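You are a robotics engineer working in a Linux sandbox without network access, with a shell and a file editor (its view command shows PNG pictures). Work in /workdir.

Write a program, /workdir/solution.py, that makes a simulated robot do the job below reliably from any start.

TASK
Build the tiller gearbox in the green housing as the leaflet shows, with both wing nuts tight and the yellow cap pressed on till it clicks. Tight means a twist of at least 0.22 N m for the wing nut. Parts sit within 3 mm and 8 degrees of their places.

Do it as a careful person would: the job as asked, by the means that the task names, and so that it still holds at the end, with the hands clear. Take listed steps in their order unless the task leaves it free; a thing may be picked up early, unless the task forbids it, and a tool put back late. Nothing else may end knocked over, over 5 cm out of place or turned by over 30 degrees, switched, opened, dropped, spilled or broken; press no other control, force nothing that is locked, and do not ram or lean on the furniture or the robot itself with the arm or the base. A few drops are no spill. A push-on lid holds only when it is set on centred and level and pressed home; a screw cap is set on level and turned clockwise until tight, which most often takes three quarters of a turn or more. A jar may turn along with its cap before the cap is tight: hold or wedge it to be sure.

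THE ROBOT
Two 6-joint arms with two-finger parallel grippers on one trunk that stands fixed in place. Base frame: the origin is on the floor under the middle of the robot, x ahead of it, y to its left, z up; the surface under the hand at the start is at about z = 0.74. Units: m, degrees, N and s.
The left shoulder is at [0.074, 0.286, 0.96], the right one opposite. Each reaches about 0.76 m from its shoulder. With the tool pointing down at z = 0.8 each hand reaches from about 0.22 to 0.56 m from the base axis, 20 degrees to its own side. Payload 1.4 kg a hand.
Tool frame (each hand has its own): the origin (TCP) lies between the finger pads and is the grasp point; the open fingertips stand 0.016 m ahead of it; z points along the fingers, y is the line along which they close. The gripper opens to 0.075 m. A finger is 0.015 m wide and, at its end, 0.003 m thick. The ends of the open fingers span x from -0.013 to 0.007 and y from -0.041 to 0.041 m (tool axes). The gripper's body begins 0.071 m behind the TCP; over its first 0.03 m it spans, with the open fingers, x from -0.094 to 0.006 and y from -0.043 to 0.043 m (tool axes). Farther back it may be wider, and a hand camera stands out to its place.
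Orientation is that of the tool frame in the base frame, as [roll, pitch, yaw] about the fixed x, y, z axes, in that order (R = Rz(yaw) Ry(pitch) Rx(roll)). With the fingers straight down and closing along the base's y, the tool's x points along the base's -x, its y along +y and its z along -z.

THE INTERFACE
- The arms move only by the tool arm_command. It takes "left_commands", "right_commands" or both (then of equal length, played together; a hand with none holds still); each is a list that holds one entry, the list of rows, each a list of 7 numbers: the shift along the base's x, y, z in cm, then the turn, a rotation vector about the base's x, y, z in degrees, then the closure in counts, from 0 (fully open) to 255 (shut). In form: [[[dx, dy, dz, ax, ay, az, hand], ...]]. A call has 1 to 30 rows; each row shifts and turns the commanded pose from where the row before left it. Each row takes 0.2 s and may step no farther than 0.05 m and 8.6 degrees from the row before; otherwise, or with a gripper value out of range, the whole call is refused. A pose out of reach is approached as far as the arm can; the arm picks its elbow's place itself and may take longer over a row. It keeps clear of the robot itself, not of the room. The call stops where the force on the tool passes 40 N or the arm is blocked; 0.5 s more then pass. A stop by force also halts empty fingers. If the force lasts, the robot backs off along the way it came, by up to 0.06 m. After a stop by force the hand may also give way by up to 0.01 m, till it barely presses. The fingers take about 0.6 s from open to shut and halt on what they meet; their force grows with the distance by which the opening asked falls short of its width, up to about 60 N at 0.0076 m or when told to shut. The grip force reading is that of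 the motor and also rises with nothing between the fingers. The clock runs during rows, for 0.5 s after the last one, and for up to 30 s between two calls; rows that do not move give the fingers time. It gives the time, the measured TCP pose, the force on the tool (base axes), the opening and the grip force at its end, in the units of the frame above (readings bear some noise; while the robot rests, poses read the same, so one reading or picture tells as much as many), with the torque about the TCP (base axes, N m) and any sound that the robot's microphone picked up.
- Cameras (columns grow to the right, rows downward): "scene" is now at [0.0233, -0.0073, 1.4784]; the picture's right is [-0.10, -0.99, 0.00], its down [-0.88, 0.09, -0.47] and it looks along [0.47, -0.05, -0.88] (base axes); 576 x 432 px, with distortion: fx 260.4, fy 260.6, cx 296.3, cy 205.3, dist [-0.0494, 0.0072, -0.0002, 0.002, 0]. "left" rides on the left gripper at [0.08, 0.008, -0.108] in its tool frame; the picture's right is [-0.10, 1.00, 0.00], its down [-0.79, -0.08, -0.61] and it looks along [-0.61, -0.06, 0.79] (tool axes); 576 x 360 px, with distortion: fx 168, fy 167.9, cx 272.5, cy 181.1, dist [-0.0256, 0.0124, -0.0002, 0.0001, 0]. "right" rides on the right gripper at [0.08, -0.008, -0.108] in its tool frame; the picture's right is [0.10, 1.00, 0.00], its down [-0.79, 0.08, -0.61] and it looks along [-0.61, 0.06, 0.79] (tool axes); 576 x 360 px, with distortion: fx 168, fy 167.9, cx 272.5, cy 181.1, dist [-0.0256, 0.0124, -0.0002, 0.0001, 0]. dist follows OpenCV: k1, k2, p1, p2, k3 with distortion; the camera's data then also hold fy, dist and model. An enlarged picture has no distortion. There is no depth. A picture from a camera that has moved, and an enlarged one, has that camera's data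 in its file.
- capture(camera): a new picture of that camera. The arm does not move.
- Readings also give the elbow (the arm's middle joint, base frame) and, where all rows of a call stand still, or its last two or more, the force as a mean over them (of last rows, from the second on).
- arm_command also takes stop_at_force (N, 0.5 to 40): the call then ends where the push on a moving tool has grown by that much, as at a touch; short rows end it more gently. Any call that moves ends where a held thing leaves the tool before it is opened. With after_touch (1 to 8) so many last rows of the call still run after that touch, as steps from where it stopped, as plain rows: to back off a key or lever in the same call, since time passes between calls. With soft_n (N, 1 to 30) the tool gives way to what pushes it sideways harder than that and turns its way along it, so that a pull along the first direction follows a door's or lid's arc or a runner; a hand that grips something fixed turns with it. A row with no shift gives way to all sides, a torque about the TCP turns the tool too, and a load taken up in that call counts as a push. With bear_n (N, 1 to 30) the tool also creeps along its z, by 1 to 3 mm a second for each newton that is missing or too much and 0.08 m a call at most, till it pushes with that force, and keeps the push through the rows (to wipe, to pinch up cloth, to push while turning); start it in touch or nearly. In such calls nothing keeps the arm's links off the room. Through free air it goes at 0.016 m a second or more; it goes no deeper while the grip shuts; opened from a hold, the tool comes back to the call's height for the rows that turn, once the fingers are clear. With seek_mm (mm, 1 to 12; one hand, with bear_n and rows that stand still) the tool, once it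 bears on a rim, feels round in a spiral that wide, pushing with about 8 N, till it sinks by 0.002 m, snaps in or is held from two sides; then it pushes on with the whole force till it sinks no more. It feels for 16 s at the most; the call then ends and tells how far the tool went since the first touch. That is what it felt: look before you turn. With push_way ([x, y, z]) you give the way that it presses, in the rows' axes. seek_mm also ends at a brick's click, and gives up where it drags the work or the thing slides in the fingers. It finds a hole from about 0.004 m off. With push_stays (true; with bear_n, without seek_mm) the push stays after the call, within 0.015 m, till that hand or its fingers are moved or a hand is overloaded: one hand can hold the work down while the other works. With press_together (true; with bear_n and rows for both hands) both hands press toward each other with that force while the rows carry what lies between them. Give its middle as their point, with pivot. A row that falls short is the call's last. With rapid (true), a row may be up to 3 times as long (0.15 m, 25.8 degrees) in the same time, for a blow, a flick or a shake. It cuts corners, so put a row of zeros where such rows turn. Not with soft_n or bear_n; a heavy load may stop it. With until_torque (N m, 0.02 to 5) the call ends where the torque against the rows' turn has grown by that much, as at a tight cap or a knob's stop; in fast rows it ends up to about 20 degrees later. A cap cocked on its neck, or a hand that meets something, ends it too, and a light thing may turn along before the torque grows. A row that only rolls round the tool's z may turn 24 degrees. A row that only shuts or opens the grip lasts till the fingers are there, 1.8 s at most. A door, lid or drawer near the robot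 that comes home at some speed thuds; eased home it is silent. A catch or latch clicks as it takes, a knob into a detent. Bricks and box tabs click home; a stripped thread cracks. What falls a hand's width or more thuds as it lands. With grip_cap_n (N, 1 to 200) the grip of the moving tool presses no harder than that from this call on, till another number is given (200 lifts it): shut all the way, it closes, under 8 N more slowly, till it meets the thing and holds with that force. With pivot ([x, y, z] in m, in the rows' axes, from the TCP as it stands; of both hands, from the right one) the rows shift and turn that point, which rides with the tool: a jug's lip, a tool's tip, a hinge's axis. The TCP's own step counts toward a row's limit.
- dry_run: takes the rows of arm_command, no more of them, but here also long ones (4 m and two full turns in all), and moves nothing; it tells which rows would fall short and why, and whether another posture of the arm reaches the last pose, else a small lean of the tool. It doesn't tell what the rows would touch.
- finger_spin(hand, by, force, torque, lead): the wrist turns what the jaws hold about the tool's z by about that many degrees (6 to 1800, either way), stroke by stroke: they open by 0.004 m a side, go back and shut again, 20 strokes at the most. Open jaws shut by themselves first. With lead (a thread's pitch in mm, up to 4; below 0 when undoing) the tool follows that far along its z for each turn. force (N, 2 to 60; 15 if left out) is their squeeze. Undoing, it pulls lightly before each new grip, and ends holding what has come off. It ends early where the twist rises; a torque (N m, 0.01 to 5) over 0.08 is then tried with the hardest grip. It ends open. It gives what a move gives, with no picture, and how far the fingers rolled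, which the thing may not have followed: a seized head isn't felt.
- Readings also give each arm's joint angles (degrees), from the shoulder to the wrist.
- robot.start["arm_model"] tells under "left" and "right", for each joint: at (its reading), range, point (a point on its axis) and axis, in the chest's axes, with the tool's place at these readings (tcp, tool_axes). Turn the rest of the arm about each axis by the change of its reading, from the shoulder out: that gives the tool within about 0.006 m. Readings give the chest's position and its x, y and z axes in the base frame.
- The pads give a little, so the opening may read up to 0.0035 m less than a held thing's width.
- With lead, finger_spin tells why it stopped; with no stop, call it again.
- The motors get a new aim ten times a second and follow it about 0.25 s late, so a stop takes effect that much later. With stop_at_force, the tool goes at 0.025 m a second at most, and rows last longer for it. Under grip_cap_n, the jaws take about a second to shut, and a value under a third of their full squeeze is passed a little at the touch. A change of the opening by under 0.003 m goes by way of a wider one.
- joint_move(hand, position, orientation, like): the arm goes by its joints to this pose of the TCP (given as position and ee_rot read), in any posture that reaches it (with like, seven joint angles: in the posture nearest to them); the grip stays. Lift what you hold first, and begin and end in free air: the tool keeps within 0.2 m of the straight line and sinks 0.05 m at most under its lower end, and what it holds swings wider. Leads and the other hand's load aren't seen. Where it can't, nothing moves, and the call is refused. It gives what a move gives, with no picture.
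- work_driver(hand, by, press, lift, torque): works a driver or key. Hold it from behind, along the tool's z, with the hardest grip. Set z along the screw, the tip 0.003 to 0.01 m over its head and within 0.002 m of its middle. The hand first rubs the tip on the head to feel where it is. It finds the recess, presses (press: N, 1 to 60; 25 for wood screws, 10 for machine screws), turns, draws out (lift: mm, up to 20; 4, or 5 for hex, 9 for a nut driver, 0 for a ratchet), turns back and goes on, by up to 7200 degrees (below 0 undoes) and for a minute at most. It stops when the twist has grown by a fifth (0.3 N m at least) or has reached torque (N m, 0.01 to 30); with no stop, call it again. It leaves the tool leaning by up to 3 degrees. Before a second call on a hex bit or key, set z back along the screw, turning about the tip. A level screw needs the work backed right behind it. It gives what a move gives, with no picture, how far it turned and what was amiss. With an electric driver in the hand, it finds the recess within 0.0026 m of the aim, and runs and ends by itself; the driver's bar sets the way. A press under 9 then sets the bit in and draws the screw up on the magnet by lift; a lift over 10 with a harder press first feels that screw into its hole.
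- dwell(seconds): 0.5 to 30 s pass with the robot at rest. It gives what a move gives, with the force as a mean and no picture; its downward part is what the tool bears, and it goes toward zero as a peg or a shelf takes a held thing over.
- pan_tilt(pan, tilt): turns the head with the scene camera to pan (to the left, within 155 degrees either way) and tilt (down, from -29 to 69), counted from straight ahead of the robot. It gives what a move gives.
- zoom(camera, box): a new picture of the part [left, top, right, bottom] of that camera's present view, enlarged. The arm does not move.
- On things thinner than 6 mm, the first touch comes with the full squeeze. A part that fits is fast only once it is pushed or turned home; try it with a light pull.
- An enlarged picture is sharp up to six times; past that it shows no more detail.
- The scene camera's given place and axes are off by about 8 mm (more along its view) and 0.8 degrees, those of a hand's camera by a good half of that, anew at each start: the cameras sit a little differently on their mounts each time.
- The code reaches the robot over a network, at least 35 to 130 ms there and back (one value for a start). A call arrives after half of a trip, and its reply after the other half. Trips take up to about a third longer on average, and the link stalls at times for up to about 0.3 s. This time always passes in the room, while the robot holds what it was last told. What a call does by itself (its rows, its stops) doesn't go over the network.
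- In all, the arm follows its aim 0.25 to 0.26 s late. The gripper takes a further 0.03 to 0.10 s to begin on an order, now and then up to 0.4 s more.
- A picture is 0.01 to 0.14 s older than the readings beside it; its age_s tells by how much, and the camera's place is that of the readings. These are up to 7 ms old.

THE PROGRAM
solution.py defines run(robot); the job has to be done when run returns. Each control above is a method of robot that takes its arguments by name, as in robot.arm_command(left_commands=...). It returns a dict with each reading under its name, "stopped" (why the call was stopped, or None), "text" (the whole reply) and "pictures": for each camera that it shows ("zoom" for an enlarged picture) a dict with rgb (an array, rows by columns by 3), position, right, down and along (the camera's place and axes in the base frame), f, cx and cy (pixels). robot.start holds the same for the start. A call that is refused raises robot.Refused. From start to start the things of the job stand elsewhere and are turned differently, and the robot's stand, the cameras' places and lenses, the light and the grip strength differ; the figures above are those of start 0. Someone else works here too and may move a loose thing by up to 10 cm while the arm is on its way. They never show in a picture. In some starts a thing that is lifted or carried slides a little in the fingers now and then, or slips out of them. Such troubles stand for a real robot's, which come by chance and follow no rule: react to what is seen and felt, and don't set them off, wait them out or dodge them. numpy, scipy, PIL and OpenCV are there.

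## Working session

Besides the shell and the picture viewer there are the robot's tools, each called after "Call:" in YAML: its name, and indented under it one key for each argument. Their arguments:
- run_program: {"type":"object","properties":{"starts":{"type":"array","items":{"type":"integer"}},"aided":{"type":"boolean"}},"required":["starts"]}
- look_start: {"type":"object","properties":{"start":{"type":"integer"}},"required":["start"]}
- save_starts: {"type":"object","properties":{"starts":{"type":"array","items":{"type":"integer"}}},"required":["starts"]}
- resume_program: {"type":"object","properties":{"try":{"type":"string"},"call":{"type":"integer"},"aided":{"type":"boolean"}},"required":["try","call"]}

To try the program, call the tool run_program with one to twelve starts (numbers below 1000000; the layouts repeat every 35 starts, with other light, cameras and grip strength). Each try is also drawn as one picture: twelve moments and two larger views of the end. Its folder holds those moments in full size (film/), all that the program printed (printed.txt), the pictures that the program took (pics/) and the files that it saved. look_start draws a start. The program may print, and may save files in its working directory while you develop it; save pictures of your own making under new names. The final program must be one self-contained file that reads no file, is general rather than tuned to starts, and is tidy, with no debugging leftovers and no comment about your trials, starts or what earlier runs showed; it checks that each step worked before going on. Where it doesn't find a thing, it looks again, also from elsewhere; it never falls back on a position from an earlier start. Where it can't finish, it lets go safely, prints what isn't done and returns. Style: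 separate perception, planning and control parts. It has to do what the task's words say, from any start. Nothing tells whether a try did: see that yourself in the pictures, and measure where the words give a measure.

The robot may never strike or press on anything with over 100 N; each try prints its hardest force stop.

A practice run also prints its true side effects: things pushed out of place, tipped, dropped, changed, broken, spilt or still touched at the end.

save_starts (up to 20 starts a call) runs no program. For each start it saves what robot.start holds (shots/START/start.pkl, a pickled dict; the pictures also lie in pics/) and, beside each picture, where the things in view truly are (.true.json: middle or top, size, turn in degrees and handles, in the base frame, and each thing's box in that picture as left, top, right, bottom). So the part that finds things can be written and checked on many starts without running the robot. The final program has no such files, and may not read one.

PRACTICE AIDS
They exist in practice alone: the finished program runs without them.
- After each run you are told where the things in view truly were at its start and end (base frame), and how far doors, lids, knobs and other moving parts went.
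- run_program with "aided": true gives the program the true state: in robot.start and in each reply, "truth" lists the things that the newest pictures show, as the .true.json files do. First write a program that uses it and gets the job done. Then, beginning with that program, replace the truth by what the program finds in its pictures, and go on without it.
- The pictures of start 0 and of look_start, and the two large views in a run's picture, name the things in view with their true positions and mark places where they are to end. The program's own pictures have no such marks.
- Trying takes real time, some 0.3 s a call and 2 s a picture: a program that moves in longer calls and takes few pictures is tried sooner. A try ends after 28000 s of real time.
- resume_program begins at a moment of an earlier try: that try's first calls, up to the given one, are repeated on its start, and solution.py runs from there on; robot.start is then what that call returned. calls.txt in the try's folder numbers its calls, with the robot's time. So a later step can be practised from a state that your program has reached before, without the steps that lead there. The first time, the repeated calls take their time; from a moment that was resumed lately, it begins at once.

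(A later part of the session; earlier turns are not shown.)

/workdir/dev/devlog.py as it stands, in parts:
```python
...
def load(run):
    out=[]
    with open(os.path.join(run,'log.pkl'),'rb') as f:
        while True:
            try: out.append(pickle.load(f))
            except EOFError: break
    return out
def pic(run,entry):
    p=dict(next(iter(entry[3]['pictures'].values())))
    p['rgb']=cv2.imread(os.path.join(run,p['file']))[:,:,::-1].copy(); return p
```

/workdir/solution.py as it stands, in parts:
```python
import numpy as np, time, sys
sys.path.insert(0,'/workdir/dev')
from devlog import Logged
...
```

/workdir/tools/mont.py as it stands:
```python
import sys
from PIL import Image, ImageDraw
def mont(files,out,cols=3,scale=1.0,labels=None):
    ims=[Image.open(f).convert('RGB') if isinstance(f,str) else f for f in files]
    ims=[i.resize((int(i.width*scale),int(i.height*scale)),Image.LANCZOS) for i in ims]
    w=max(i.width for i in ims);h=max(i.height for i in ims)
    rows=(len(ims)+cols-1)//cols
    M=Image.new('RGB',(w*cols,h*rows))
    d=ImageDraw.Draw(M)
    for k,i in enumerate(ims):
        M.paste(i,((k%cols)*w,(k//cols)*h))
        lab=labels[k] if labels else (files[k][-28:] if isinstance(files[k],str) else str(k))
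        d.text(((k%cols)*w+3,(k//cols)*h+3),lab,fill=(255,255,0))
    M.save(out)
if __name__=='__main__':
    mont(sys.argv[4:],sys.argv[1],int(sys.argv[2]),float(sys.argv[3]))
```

```bash
cd /workdir/runs/005_start0/my; ls | tr '\n' ' '; python3 ../../../tools/mont.py ../../../view/a.png 4 0.85 $(ls *scene.png | tail -n 8)
```

```text
0000_left.png 0000_right.png 0000_scene.png 0003_scene.png 0004_scene.png 0005_scene.png 0006_scene.png 0007_scene.png 0008_scene.png 0009_scene.png 0010_scene.png 0011_scene.png 0012_scene.png 0013_scene.png 0014_scene.png 0015_scene.png 0016_scene.png 0017_scene.png 0019_right.png 0021_right.png 0023_right.png 0025_right.png 0027_right.png 0029_right.png 0031_right.png 0033_right.png 0035_right.png 0037_right.png 0039_right.png 0041_right.png 0043_right.png 0045_right.png 0047_right.png 0050_right.png 0052_right.png 0054_right.png 0056_right.png 0058_right.png 0060_right.png 0062_right.png 0064_right.png 0066_right.png 0068_right.png 0070_right.png 0072_right.png 0074_right.png 0076_right.png 0078_right.png 0080_right.png 0082_right.png 0084_right.png 0086_right.png 0088_right.png 0090_right.png 0092_right.png 0095_left.png 0097_left.png 0099_left.png 0101_left.png 0103_left.png 0105_left.png 0107_left.png 0109_left.png 0111_left.png 0113_left.png 0116_left.png 0118_left.png 0120_left.png 0122_left.png 0127_scene.png 0129_scene.png 0130_scene.png 0132_scene.png 0133_scene.png 0135_scene.png 0136_scene.png 0138_scene.png 0139_scene.png 
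```

View /workdir/view/a.png

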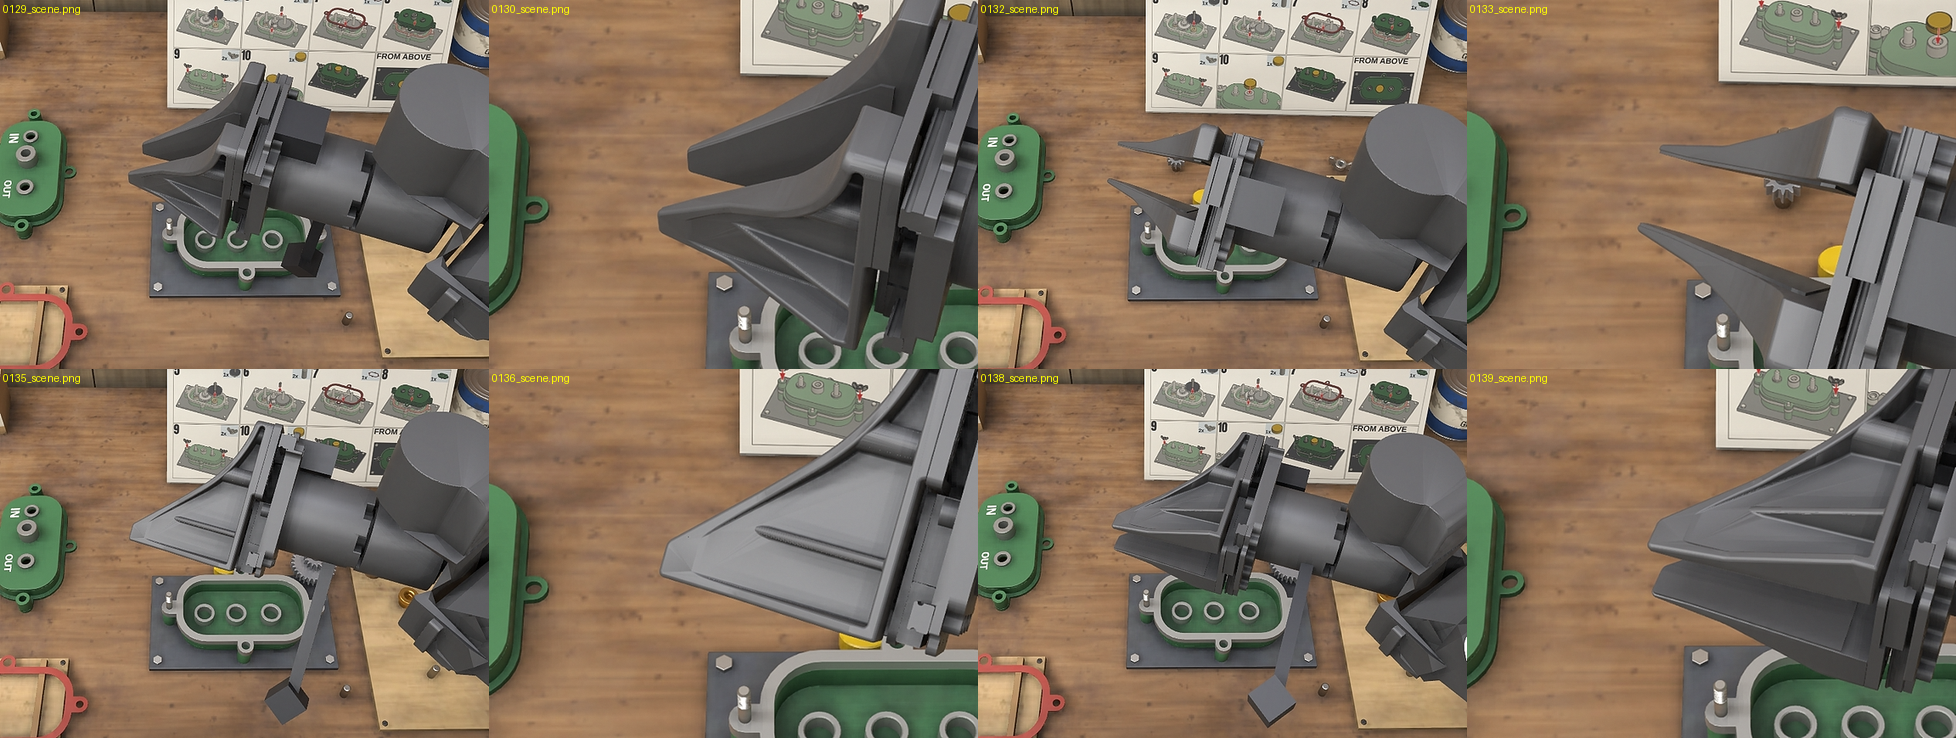

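```bash
cd /workdir; python3 -c "
import sys; sys.path.insert(0,'dev')
from devlog import *
L=load('runs/005_start0')
for n,name,kw,r,dt in L:
    if name=='arm_command':
        ex=[l for l in r['text'].split('\n') if not l.startswith(('t:','left_','right_','chest','head','left joints','right joints'))]
        h='left' if 'left_commands' in kw else 'right'
        if ex or n in range(69,82): print(n,len(kw[h+'_commands'][0]),r[h+'_position'],r[h+'_ee_rot'],r['t'],round(dt,2),ex)
import numpy as np
print({k:np.mean([e[4] for e in L if e[1]==k]) for k in ('arm_command','zoom','capture')})
"; cd runs/005_start0/my;  python3 ../../../tools/mont.py ../../../view/a.png 4 0.85 00{50,52,54,56,58,60,62,64,66,68,70,72,82,84,86,88,90,92}_right.png 01{16,18,20,22}_left.png
```

```text
38 9 [0.4287, -0.0663, 0.889] [-177.8, -4.0, -158.0] 32.9 0.92 ['right hand out of reach, approached as far as the arm can: row 8 (row 8: joint 4 at its end (1 is at the shoulder); short by 0.002 m and 5.0 degrees)']
44 4 [0.4277, -0.0667, 0.9226] [-172.2, 0.0, -150.1] 38.0 0.61 ['right hand out of reach, approached as far as the arm can: row 3 (row 3: joint 4 at its end (1 is at the shoulder); short by 0.008 m and 2.0 degrees)']
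69 9 [0.3047, -0.4186, 0.8801] [-179.9, 0.3, 153.7] 63.4 0.92 []
71 5 [0.2522, -0.3978, 0.8805] [-179.8, 29.0, 153.6] 65.1 0.7 []
73 10 [0.2525, -0.3969, 0.8802] [-179.8, 28.9, 153.9] 65.9 0.45 ["right hand out of reach, approached as far as the arm can: row 1 (row 1: the arm would meet the robot's body; short by 0.02 m and 5.0 degrees)"]
75 9 [0.2524, -0.3969, 0.8802] [-179.8, 28.9, 154.0] 66.8 0.44 ["right hand out of reach, approached as far as the arm can: row 1 (row 1: the arm would meet the robot's body; short by 0.02 m and 5.0 degrees)"]
77 7 [0.3389, -0.3081, 0.8798] [-179.8, 0.3, 178.2] 68.8 0.8 []
79 5 [0.2804, -0.3051, 0.8808] [-179.8, 29.5, 179.1] 70.5 0.71 []
81 9 [0.2717, -0.2813, 0.8791] [-178.6, 25.4, -173.9] 71.5 0.6 ["right hand out of reach, approached as far as the arm can: row 2 (row 2: the arm would meet the robot's body; short by 0.013 m and 4.0 degrees)"]
83 7 [0.2717, -0.2813, 0.8791] [-178.7, 25.4, -173.9] 72.4 0.42 ["right hand out of reach, approached as far as the arm can: row 1 (row 1: the arm would meet the robot's body; short by 0.019 m and 5.0 degrees)"]
102 21 [0.4259, -0.0641, 0.8643] [-176.8, 11.9, 119.5] 98.0 0.85 ["left hand out of reach, approached as far as the arm can: row 6 (row 6: the arm can't take that pose from this posture; short by 0.001 m and 5.0 degrees)"]
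104 21 [0.4248, -0.0638, 0.8677] [-176.1, 11.1, 131.0] 99.2 0.6 ["left hand out of reach, approached as far as the arm can: row 3 (row 3: the arm can't take that pose from this posture; short by 0.002 m and 6.0 degrees)"]
110 4 [0.4317, -0.0643, 0.9289] [-172.0, 17.7, 135.1] 104.4 0.51 ["left hand out of reach, approached as far as the arm can: row 3 (row 3: the arm can't take that pose from this posture; short by 0.008 m and 3.0 degrees)"]
117 6 [0.2604, 0.2417, 0.8987] [179.9, 23.2, 163.7] 112.3 0.69 ["left hand out of reach, approached as far as the arm can: row 6 (row 6: the arm would meet the robot's body; short by 0.008 m and 5.0 degrees)"]
{'arm_command': np.float64(0.84286315857418), 'zoom': np.float64(0.7262300073283993), 'capture': np.float64(0.9510127305984497)}
```

View /workdir/view/a.png

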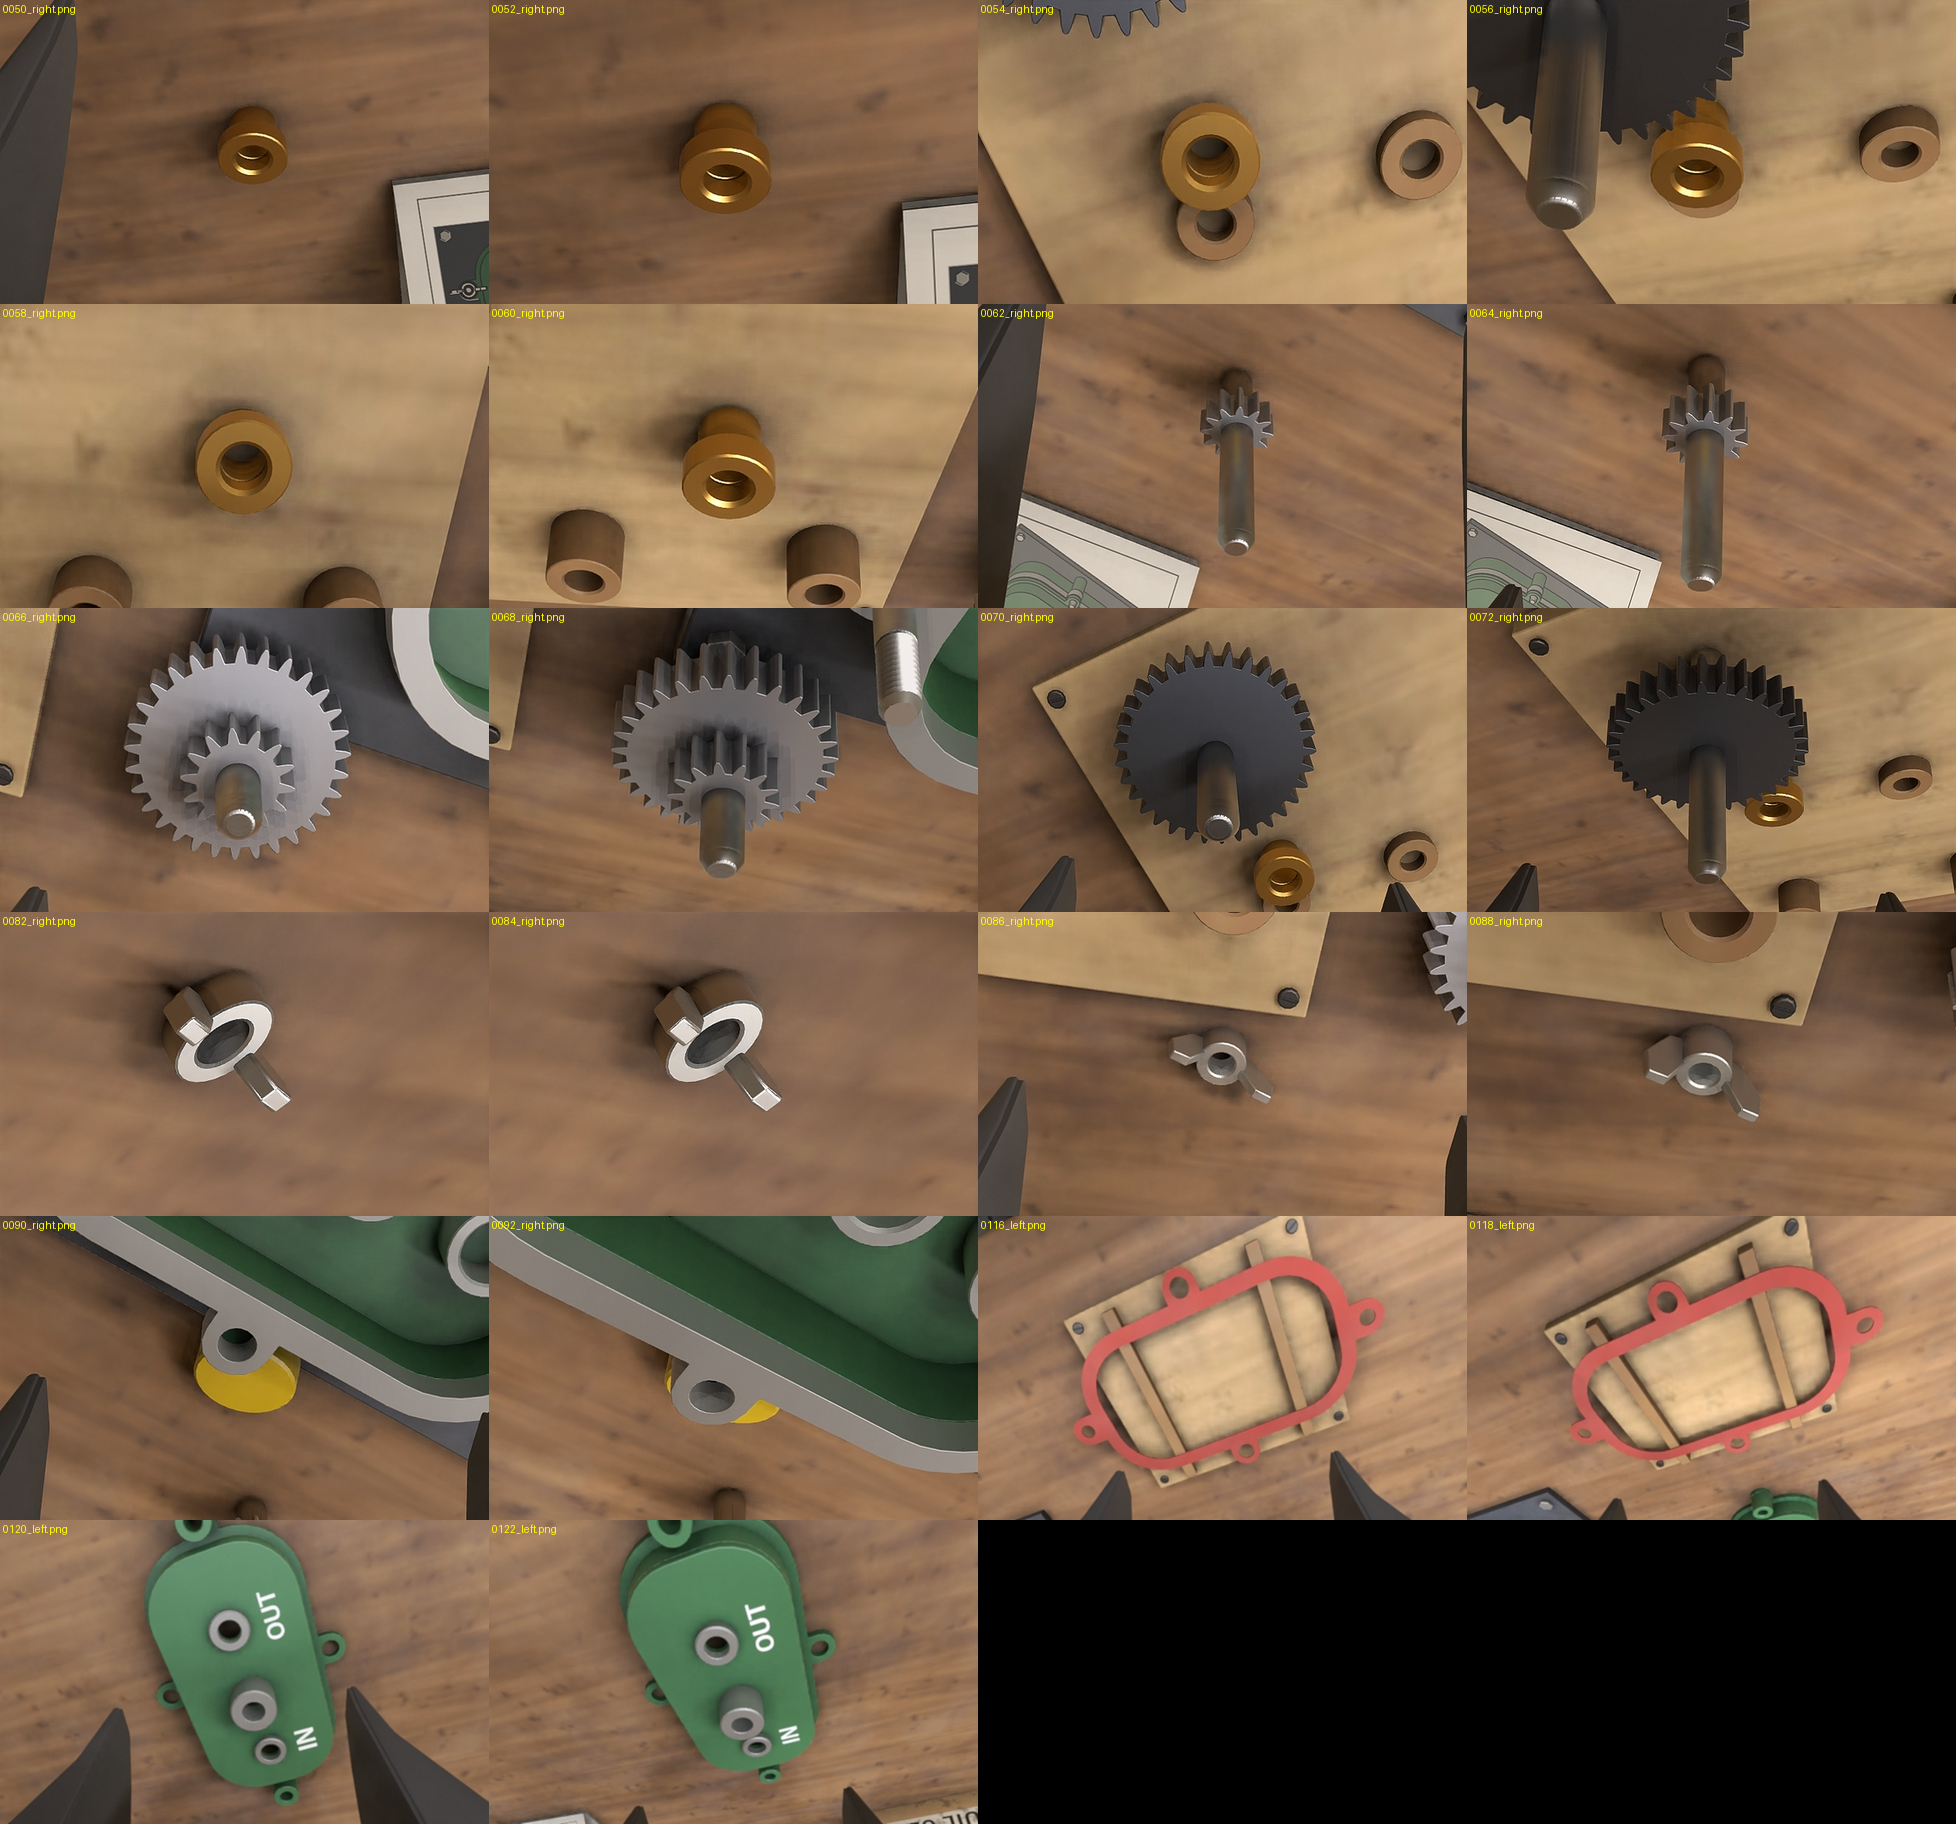

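```bash
cd /workdir; mkdir -p src; cat > src/a_geometry.py <<'E'
"""Assemble the tiller gearbox with a two-armed robot.

The program has five parts: geometry, the shapes of the things, perception, planning and control.
Lengths are in metres and poses are 4 x 4 matrices, unless a name says otherwise.
"""
import itertools

import cv2
import numpy as np
from scipy import ndimage
from scipy.optimize import least_squares
from scipy.spatial.transform import Rotation

# ======================================================================================
# Geometry
# ======================================================================================

MM = 0.001
TABLE_Z = 0.74
UP = np.array([0.0, 0.0, 1.0])


def unit(v):
    return np.asarray(v, float) / max(np.linalg.norm(v), 1e-12)


def pose(position=(0, 0, 0), rotation=None):
    T = np.eye(4)
    T[:3, 3] = position
    if rotation is not None:
        T[:3, :3] = rotation
    return T


def rot(vector):
    """Rotation matrix of a rotation vector in radians."""
    return cv2.Rodrigues(np.asarray(vector, float))[0]


def turn(axis, degrees):
    return rot(unit(axis) * np.radians(degrees))


def rotvec(R):
    return Rotation.from_matrix(R).as_rotvec()


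def inv(T):
    return pose(-T[:3, :3].T @ T[:3, 3], T[:3, :3].T)


def apply(T, points):
    return np.asarray(points, float) @ T[:3, :3].T + T[:3, 3]


def shifted(T, shift):
    return pose(T[:3, 3] + shift, T[:3, :3])


def turned_about(T, point, R):
    """The pose T after the rotation R about a point."""
    return pose(point + R @ (T[:3, 3] - point), R @ T[:3, :3])


def swing(a, b):
    """The smallest rotation that takes direction a to direction b."""
    a, b = unit(a), unit(b)
    axis = np.cross(a, b)
    if np.linalg.norm(axis) < 1e-9:
        axis = np.cross(a, [1.0, 0, 0] if abs(a[0]) < 0.9 else [0, 1.0, 0])
    return rot(unit(axis) * np.arccos(np.clip(a @ b, -1, 1)))


def angle_between(a, b):
    return np.degrees(np.arccos(np.clip(unit(a) @ unit(b), -1, 1)))


def heading(v):
    return np.degrees(np.arctan2(v[1], v[0]))


def wrap(degrees, period=360.0):
    return (degrees + period / 2) % period - period / 2


def gap(A, B):
    """Distance and angle (degrees) between two poses."""
    return np.linalg.norm(A[:3, 3] - B[:3, 3]), np.degrees(np.linalg.norm(rotvec(A[:3, :3] @ B[:3, :3].T)))


def blend(A, B, share):
    R = rot(share * rotvec(B[:3, :3] @ A[:3, :3].T)) @ A[:3, :3]
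    return pose(A[:3, 3] + share * (B[:3, 3] - A[:3, 3]), R)


def tool_rotation(yaw, pitch=0.0, side=0.0):
    """Fingers down with the camera behind the heading yaw; pitch swings the fingertips away from the camera."""
    return turn(UP, yaw) @ turn([0, 1, 0], -pitch) @ turn([1, 0, 0], side) @ np.diag([-1.0, 1.0, -1.0])
E
cat > src/b_solids.py <<'E'


# ======================================================================================
# Shapes of the things
# ======================================================================================

class Solid:
    """An upright prism: all points from `bore` to `r` away from a centred rectangle. Given in mm.

    `edges` names the edges that show in pictures: t and b the outer rims at top and bottom, i and j the
    inner ones, s the outline of the side.
    """

    def __init__(self, r, z0, z1, at=(0, 0), half=(0, 0), bore=0.0, edges="tbis", paint=None):
        self.r, self.z0, self.z1, self.bore = r * MM, z0 * MM, z1 * MM, bore * MM
        self.at, self.half = np.array(at) * MM, np.array(half) * MM
        self.edges, self.paint = edges, paint

    def radial(self, xy):
        d = np.maximum(np.abs(xy - self.at) - self.half, 0)
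        return np.hypot(d[..., 0], d[..., 1])

    def distance(self, points):
        """Distance of points from the solid; not above zero inside."""
        radial = self.radial(points[..., :2])
        across = np.maximum(radial - self.r, self.bore - radial) if self.bore else radial - self.r
        along = np.maximum(points[..., 2] - self.z1, self.z0 - points[..., 2])
        return np.where((across > 0) & (along > 0), np.hypot(across, along), np.maximum(across, along))

    def hides(self, points, eye, skin=0.15 * MM):
        """Whether the solid lies between the eye and each point."""
        ray = eye - points
        rise = np.where(np.abs(ray[:, 2]) < 1e-9, 1e-9, ray[:, 2])
        a, b = (self.z0 + skin - points[:, 2]) / rise, (self.z1 - skin - points[:, 2]) / rise
        first, last = np.maximum(np.minimum(a, b), 0), np.minimum(np.maximum(a, b), 1)
        flat = ray[:, :2]
        nearest = ((self.at - points[:, :2]) * flat).sum(1) / np.maximum((flat * flat).sum(1), 1e-12)
        steps = np.linspace(0, 1, 8 if self.half.any() else 2)
        t = np.c_[first[:, None] + (last - first)[:, None] * steps, np.clip(nearest, first, last)]
        radial = self.radial(points[:, None, :2] + t[..., None] * flat[:, None])
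        through = radial.min(1) < self.r - skin
        if self.bore:
            through &= radial.max(1) > self.bore + skin
        return (first < last) & through

    def rim(self, radius, z, step, counts=None):
        """Points and tangents all round at one radius and height."""
        hx, hy = self.half
        n_arc, n_x, n_y = counts or self.rim_counts(radius, step)
        points, tangents = [], []
        for k, (sx, sy) in enumerate(((1, 1), (-1, 1), (-1, -1), (1, -1))):
            a = (k + (np.arange(n_arc) + 0.5) / max(n_arc, 1)) * np.pi / 2
            points.append(np.c_[sx * hx + radius * np.cos(a), sy * hy + radius * np.sin(a)])
            tangents.append(np.c_[-np.sin(a), np.cos(a)])
            n = n_x if k % 2 == 0 else n_y
            s = (np.arange(n) + 0.5) / max(n, 1) * 2 - 1
            if k % 2 == 0:
                points.append(np.c_[s * hx, np.full(n, sy * (hy + radius))])
            else:
                points.append(np.c_[np.full(n, sx * (hx + radius)), s * hy])
            tangents.append(np.tile([-sy, 0] if k % 2 == 0 else [0, sx], (n, 1)))
        points, tangents = np.vstack(points) + self.at, np.vstack(tangents)
        return np.c_[points, np.full(len(points), z)], np.c_[tangents, np.zeros(len(points))]

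    def rim_counts(self, radius, step):
        n_arc = 0 if radius < 0.6 * MM else max(3, int(radius * np.pi / 2 / step))
        return n_arc, int(2 * self.half[0] / step), int(2 * self.half[1] / step)

    def outline(self, eye, step):
        """Points on the two lines where the side of a round solid turns away from the eye."""
        to_eye = eye[:2] - self.at
        distance = np.linalg.norm(to_eye)
        if distance < 1.2 * self.r or self.half.any():
            return np.zeros((0, 3))
        a = np.arctan2(to_eye[1], to_eye[0]) + np.array([1, -1]) * np.arccos(self.r / distance)
        n = max(1, int((self.z1 - self.z0) / step))
        z = self.z0 + (np.arange(n) + 0.5) / n * (self.z1 - self.z0)
        xy = self.at + self.r * np.c_[np.cos(a), np.sin(a)]
        return np.c_[np.repeat(xy, n, 0), np.tile(z, 2)]


class Shape:
    """A rigid thing made of solids, with the edges that a camera sees of it."""

    def __init__(self, solids, step=1.5, lines=()):
        self.solids, self.step = solids, step * MM
        points, tangents = [np.zeros((0, 3))], [np.zeros((0, 3))]
        for s in solids:
            for key, radius, z in (("t", s.r, s.z1), ("b", s.r, s.z0), ("i", s.bore, s.z1), ("j", s.bore, s.z0)):
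                if key in s.edges and radius > 0:
                    p, t = s.rim(radius, z, self.step)
                    inward = p + [0, 0, -0.3 * MM if key in "ti" else 0.3 * MM]
                    free = np.ones(len(p), bool)
                    for other in solids:
                        if other is not s:
                            free &= other.distance(inward) > -0.1 * MM
                    points.append(p[free])
                    tangents.append(t[free])
        for a, b in np.array(lines, float).reshape(-1, 2, 3) * MM:
            n = max(1, int(np.linalg.norm(b - a) / self.step))
            points.append(a + (np.arange(n)[:, None] + 0.5) / n * (b - a))
            tangents.append(np.tile(unit(b - a), (n, 1)))
        self.points, self.tangents = np.vstack(points), np.vstack(tangents)
        self.bottom, self.top = min(s.z0 for s in solids), max(s.z1 for s in solids)
        self.middle = np.array([0, 0, (self.bottom + self.top) / 2])
        self.radius = max(np.linalg.norm(np.abs(s.at) + s.half) + s.r for s in solids)
        self.reach = np.hypot(self.radius, (self.top - self.bottom) / 2)

    def distance(self, points):
        return np.min([s.distance(points) for s in self.solids], axis=0)

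    def hides(self, points, eye, skin=0.15 * MM):
        return np.any([s.hides(points, eye, skin) for s in self.solids], axis=0)

    def edges(self, eye):
        """Points and tangents of the edges seen from an eye, all in the shape's own frame."""
        sides = np.vstack([np.zeros((0, 3))] + [s.outline(eye, self.step) for s in self.solids if "s" in s.edges])
        points = np.vstack([self.points, sides])
        tangents = np.vstack([self.tangents, np.tile(UP, (len(sides), 1))])
        seen = ~self.hides(points, eye)
        return points[seen], tangents[seen]
E
cat > dev/vis.py <<'E'
import sys,glob,numpy as np,cv2,json
sys.path.insert(0,'/workdir/dev'); sys.path.insert(0,'/workdir/tools')
from devlog import load,pic
np.set_printoptions(precision=3,suppress=True,linewidth=200)
def source(pattern='/workdir/src/*.py'):
    return ''.join(open(f).read() for f in sorted(glob.glob(pattern)))
def use(g,pattern='/workdir/src/*.py'):
    for f in sorted(glob.glob(pattern)): exec(compile(open(f).read(),f,'exec'),g)
def rectify(p,z,x0,x1,y0,y1,res):
    """top view: rows = -x, cols = -y"""
    X,Y=np.meshgrid(np.arange(x1,x0,-res),np.arange(y1,y0,-res),indexing='ij')
    d=np.dstack([X,Y,np.full_like(X,z)])-p['position']
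    w=d@p['along']; u=d@p['right']/w*p['f']+p['cx']; v=d@p['down']/w*p['f']+p['cy']
    return cv2.remap(p['rgb'],u.astype('f'),v.astype('f'),cv2.INTER_CUBIC)
def save(fn,rgb): cv2.imwrite(fn,np.ascontiguousarray(rgb[:,:,::-1]))
def grid(ims,cols,fn=None,labels=None):
    h=max(i.shape[0] for i in ims); w=max(i.shape[1] for i in ims); rows=-(-len(ims)//cols)
    M=np.zeros((rows*h,cols*w,3),np.uint8)
    for k,i in enumerate(ims):
        y,x=(k//cols)*h,(k%cols)*w; M[y:y+i.shape[0],x:x+i.shape[1]]=i
        if labels: cv2.putText(M,str(labels[k]),(x+3,y+13),0,0.45,(255,255,0),1,cv2.LINE_AA)
    if fn: save(fn,M)
    return M
E
python3 - <<'E'
import sys; sys.path.insert(0,'dev')
from vis import *
run='runs/005_start0'; L=load(run)
ims=[]
for n,z,c,hx,hy in ((4,0.785,(0.43,-0.07),0.085,0.125),(13,0.758,(0.3,0.23),0.085,0.125),(14,0.77,(0.541,0.228),0.125,0.085)):
    p=pic(run,L[n]); im=rectify(p,z,c[0]-hx,c[0]+hx,c[1]-hy,c[1]+hy,0.00025)
    if hx>hy: im=np.rot90(im).copy()
    for k in range(0,im.shape[1],40): cv2.line(im,(k,0),(k,im.shape[0] if k%200==0 else 8),(255,255,255),1)
    for k in range(0,im.shape[0],40): cv2.line(im,(0,k),(im.shape[1] if k%200==0 else 8,k),(255,255,255),1)
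    ims.append(im)
ims.append(cv2.resize(pic(run,L[35])['rgb'],None,fx=1.7,fy=1.7,interpolation=cv2.INTER_CUBIC))
grid(ims,2,'view/a.png')
E
```

```text
(no output)
```

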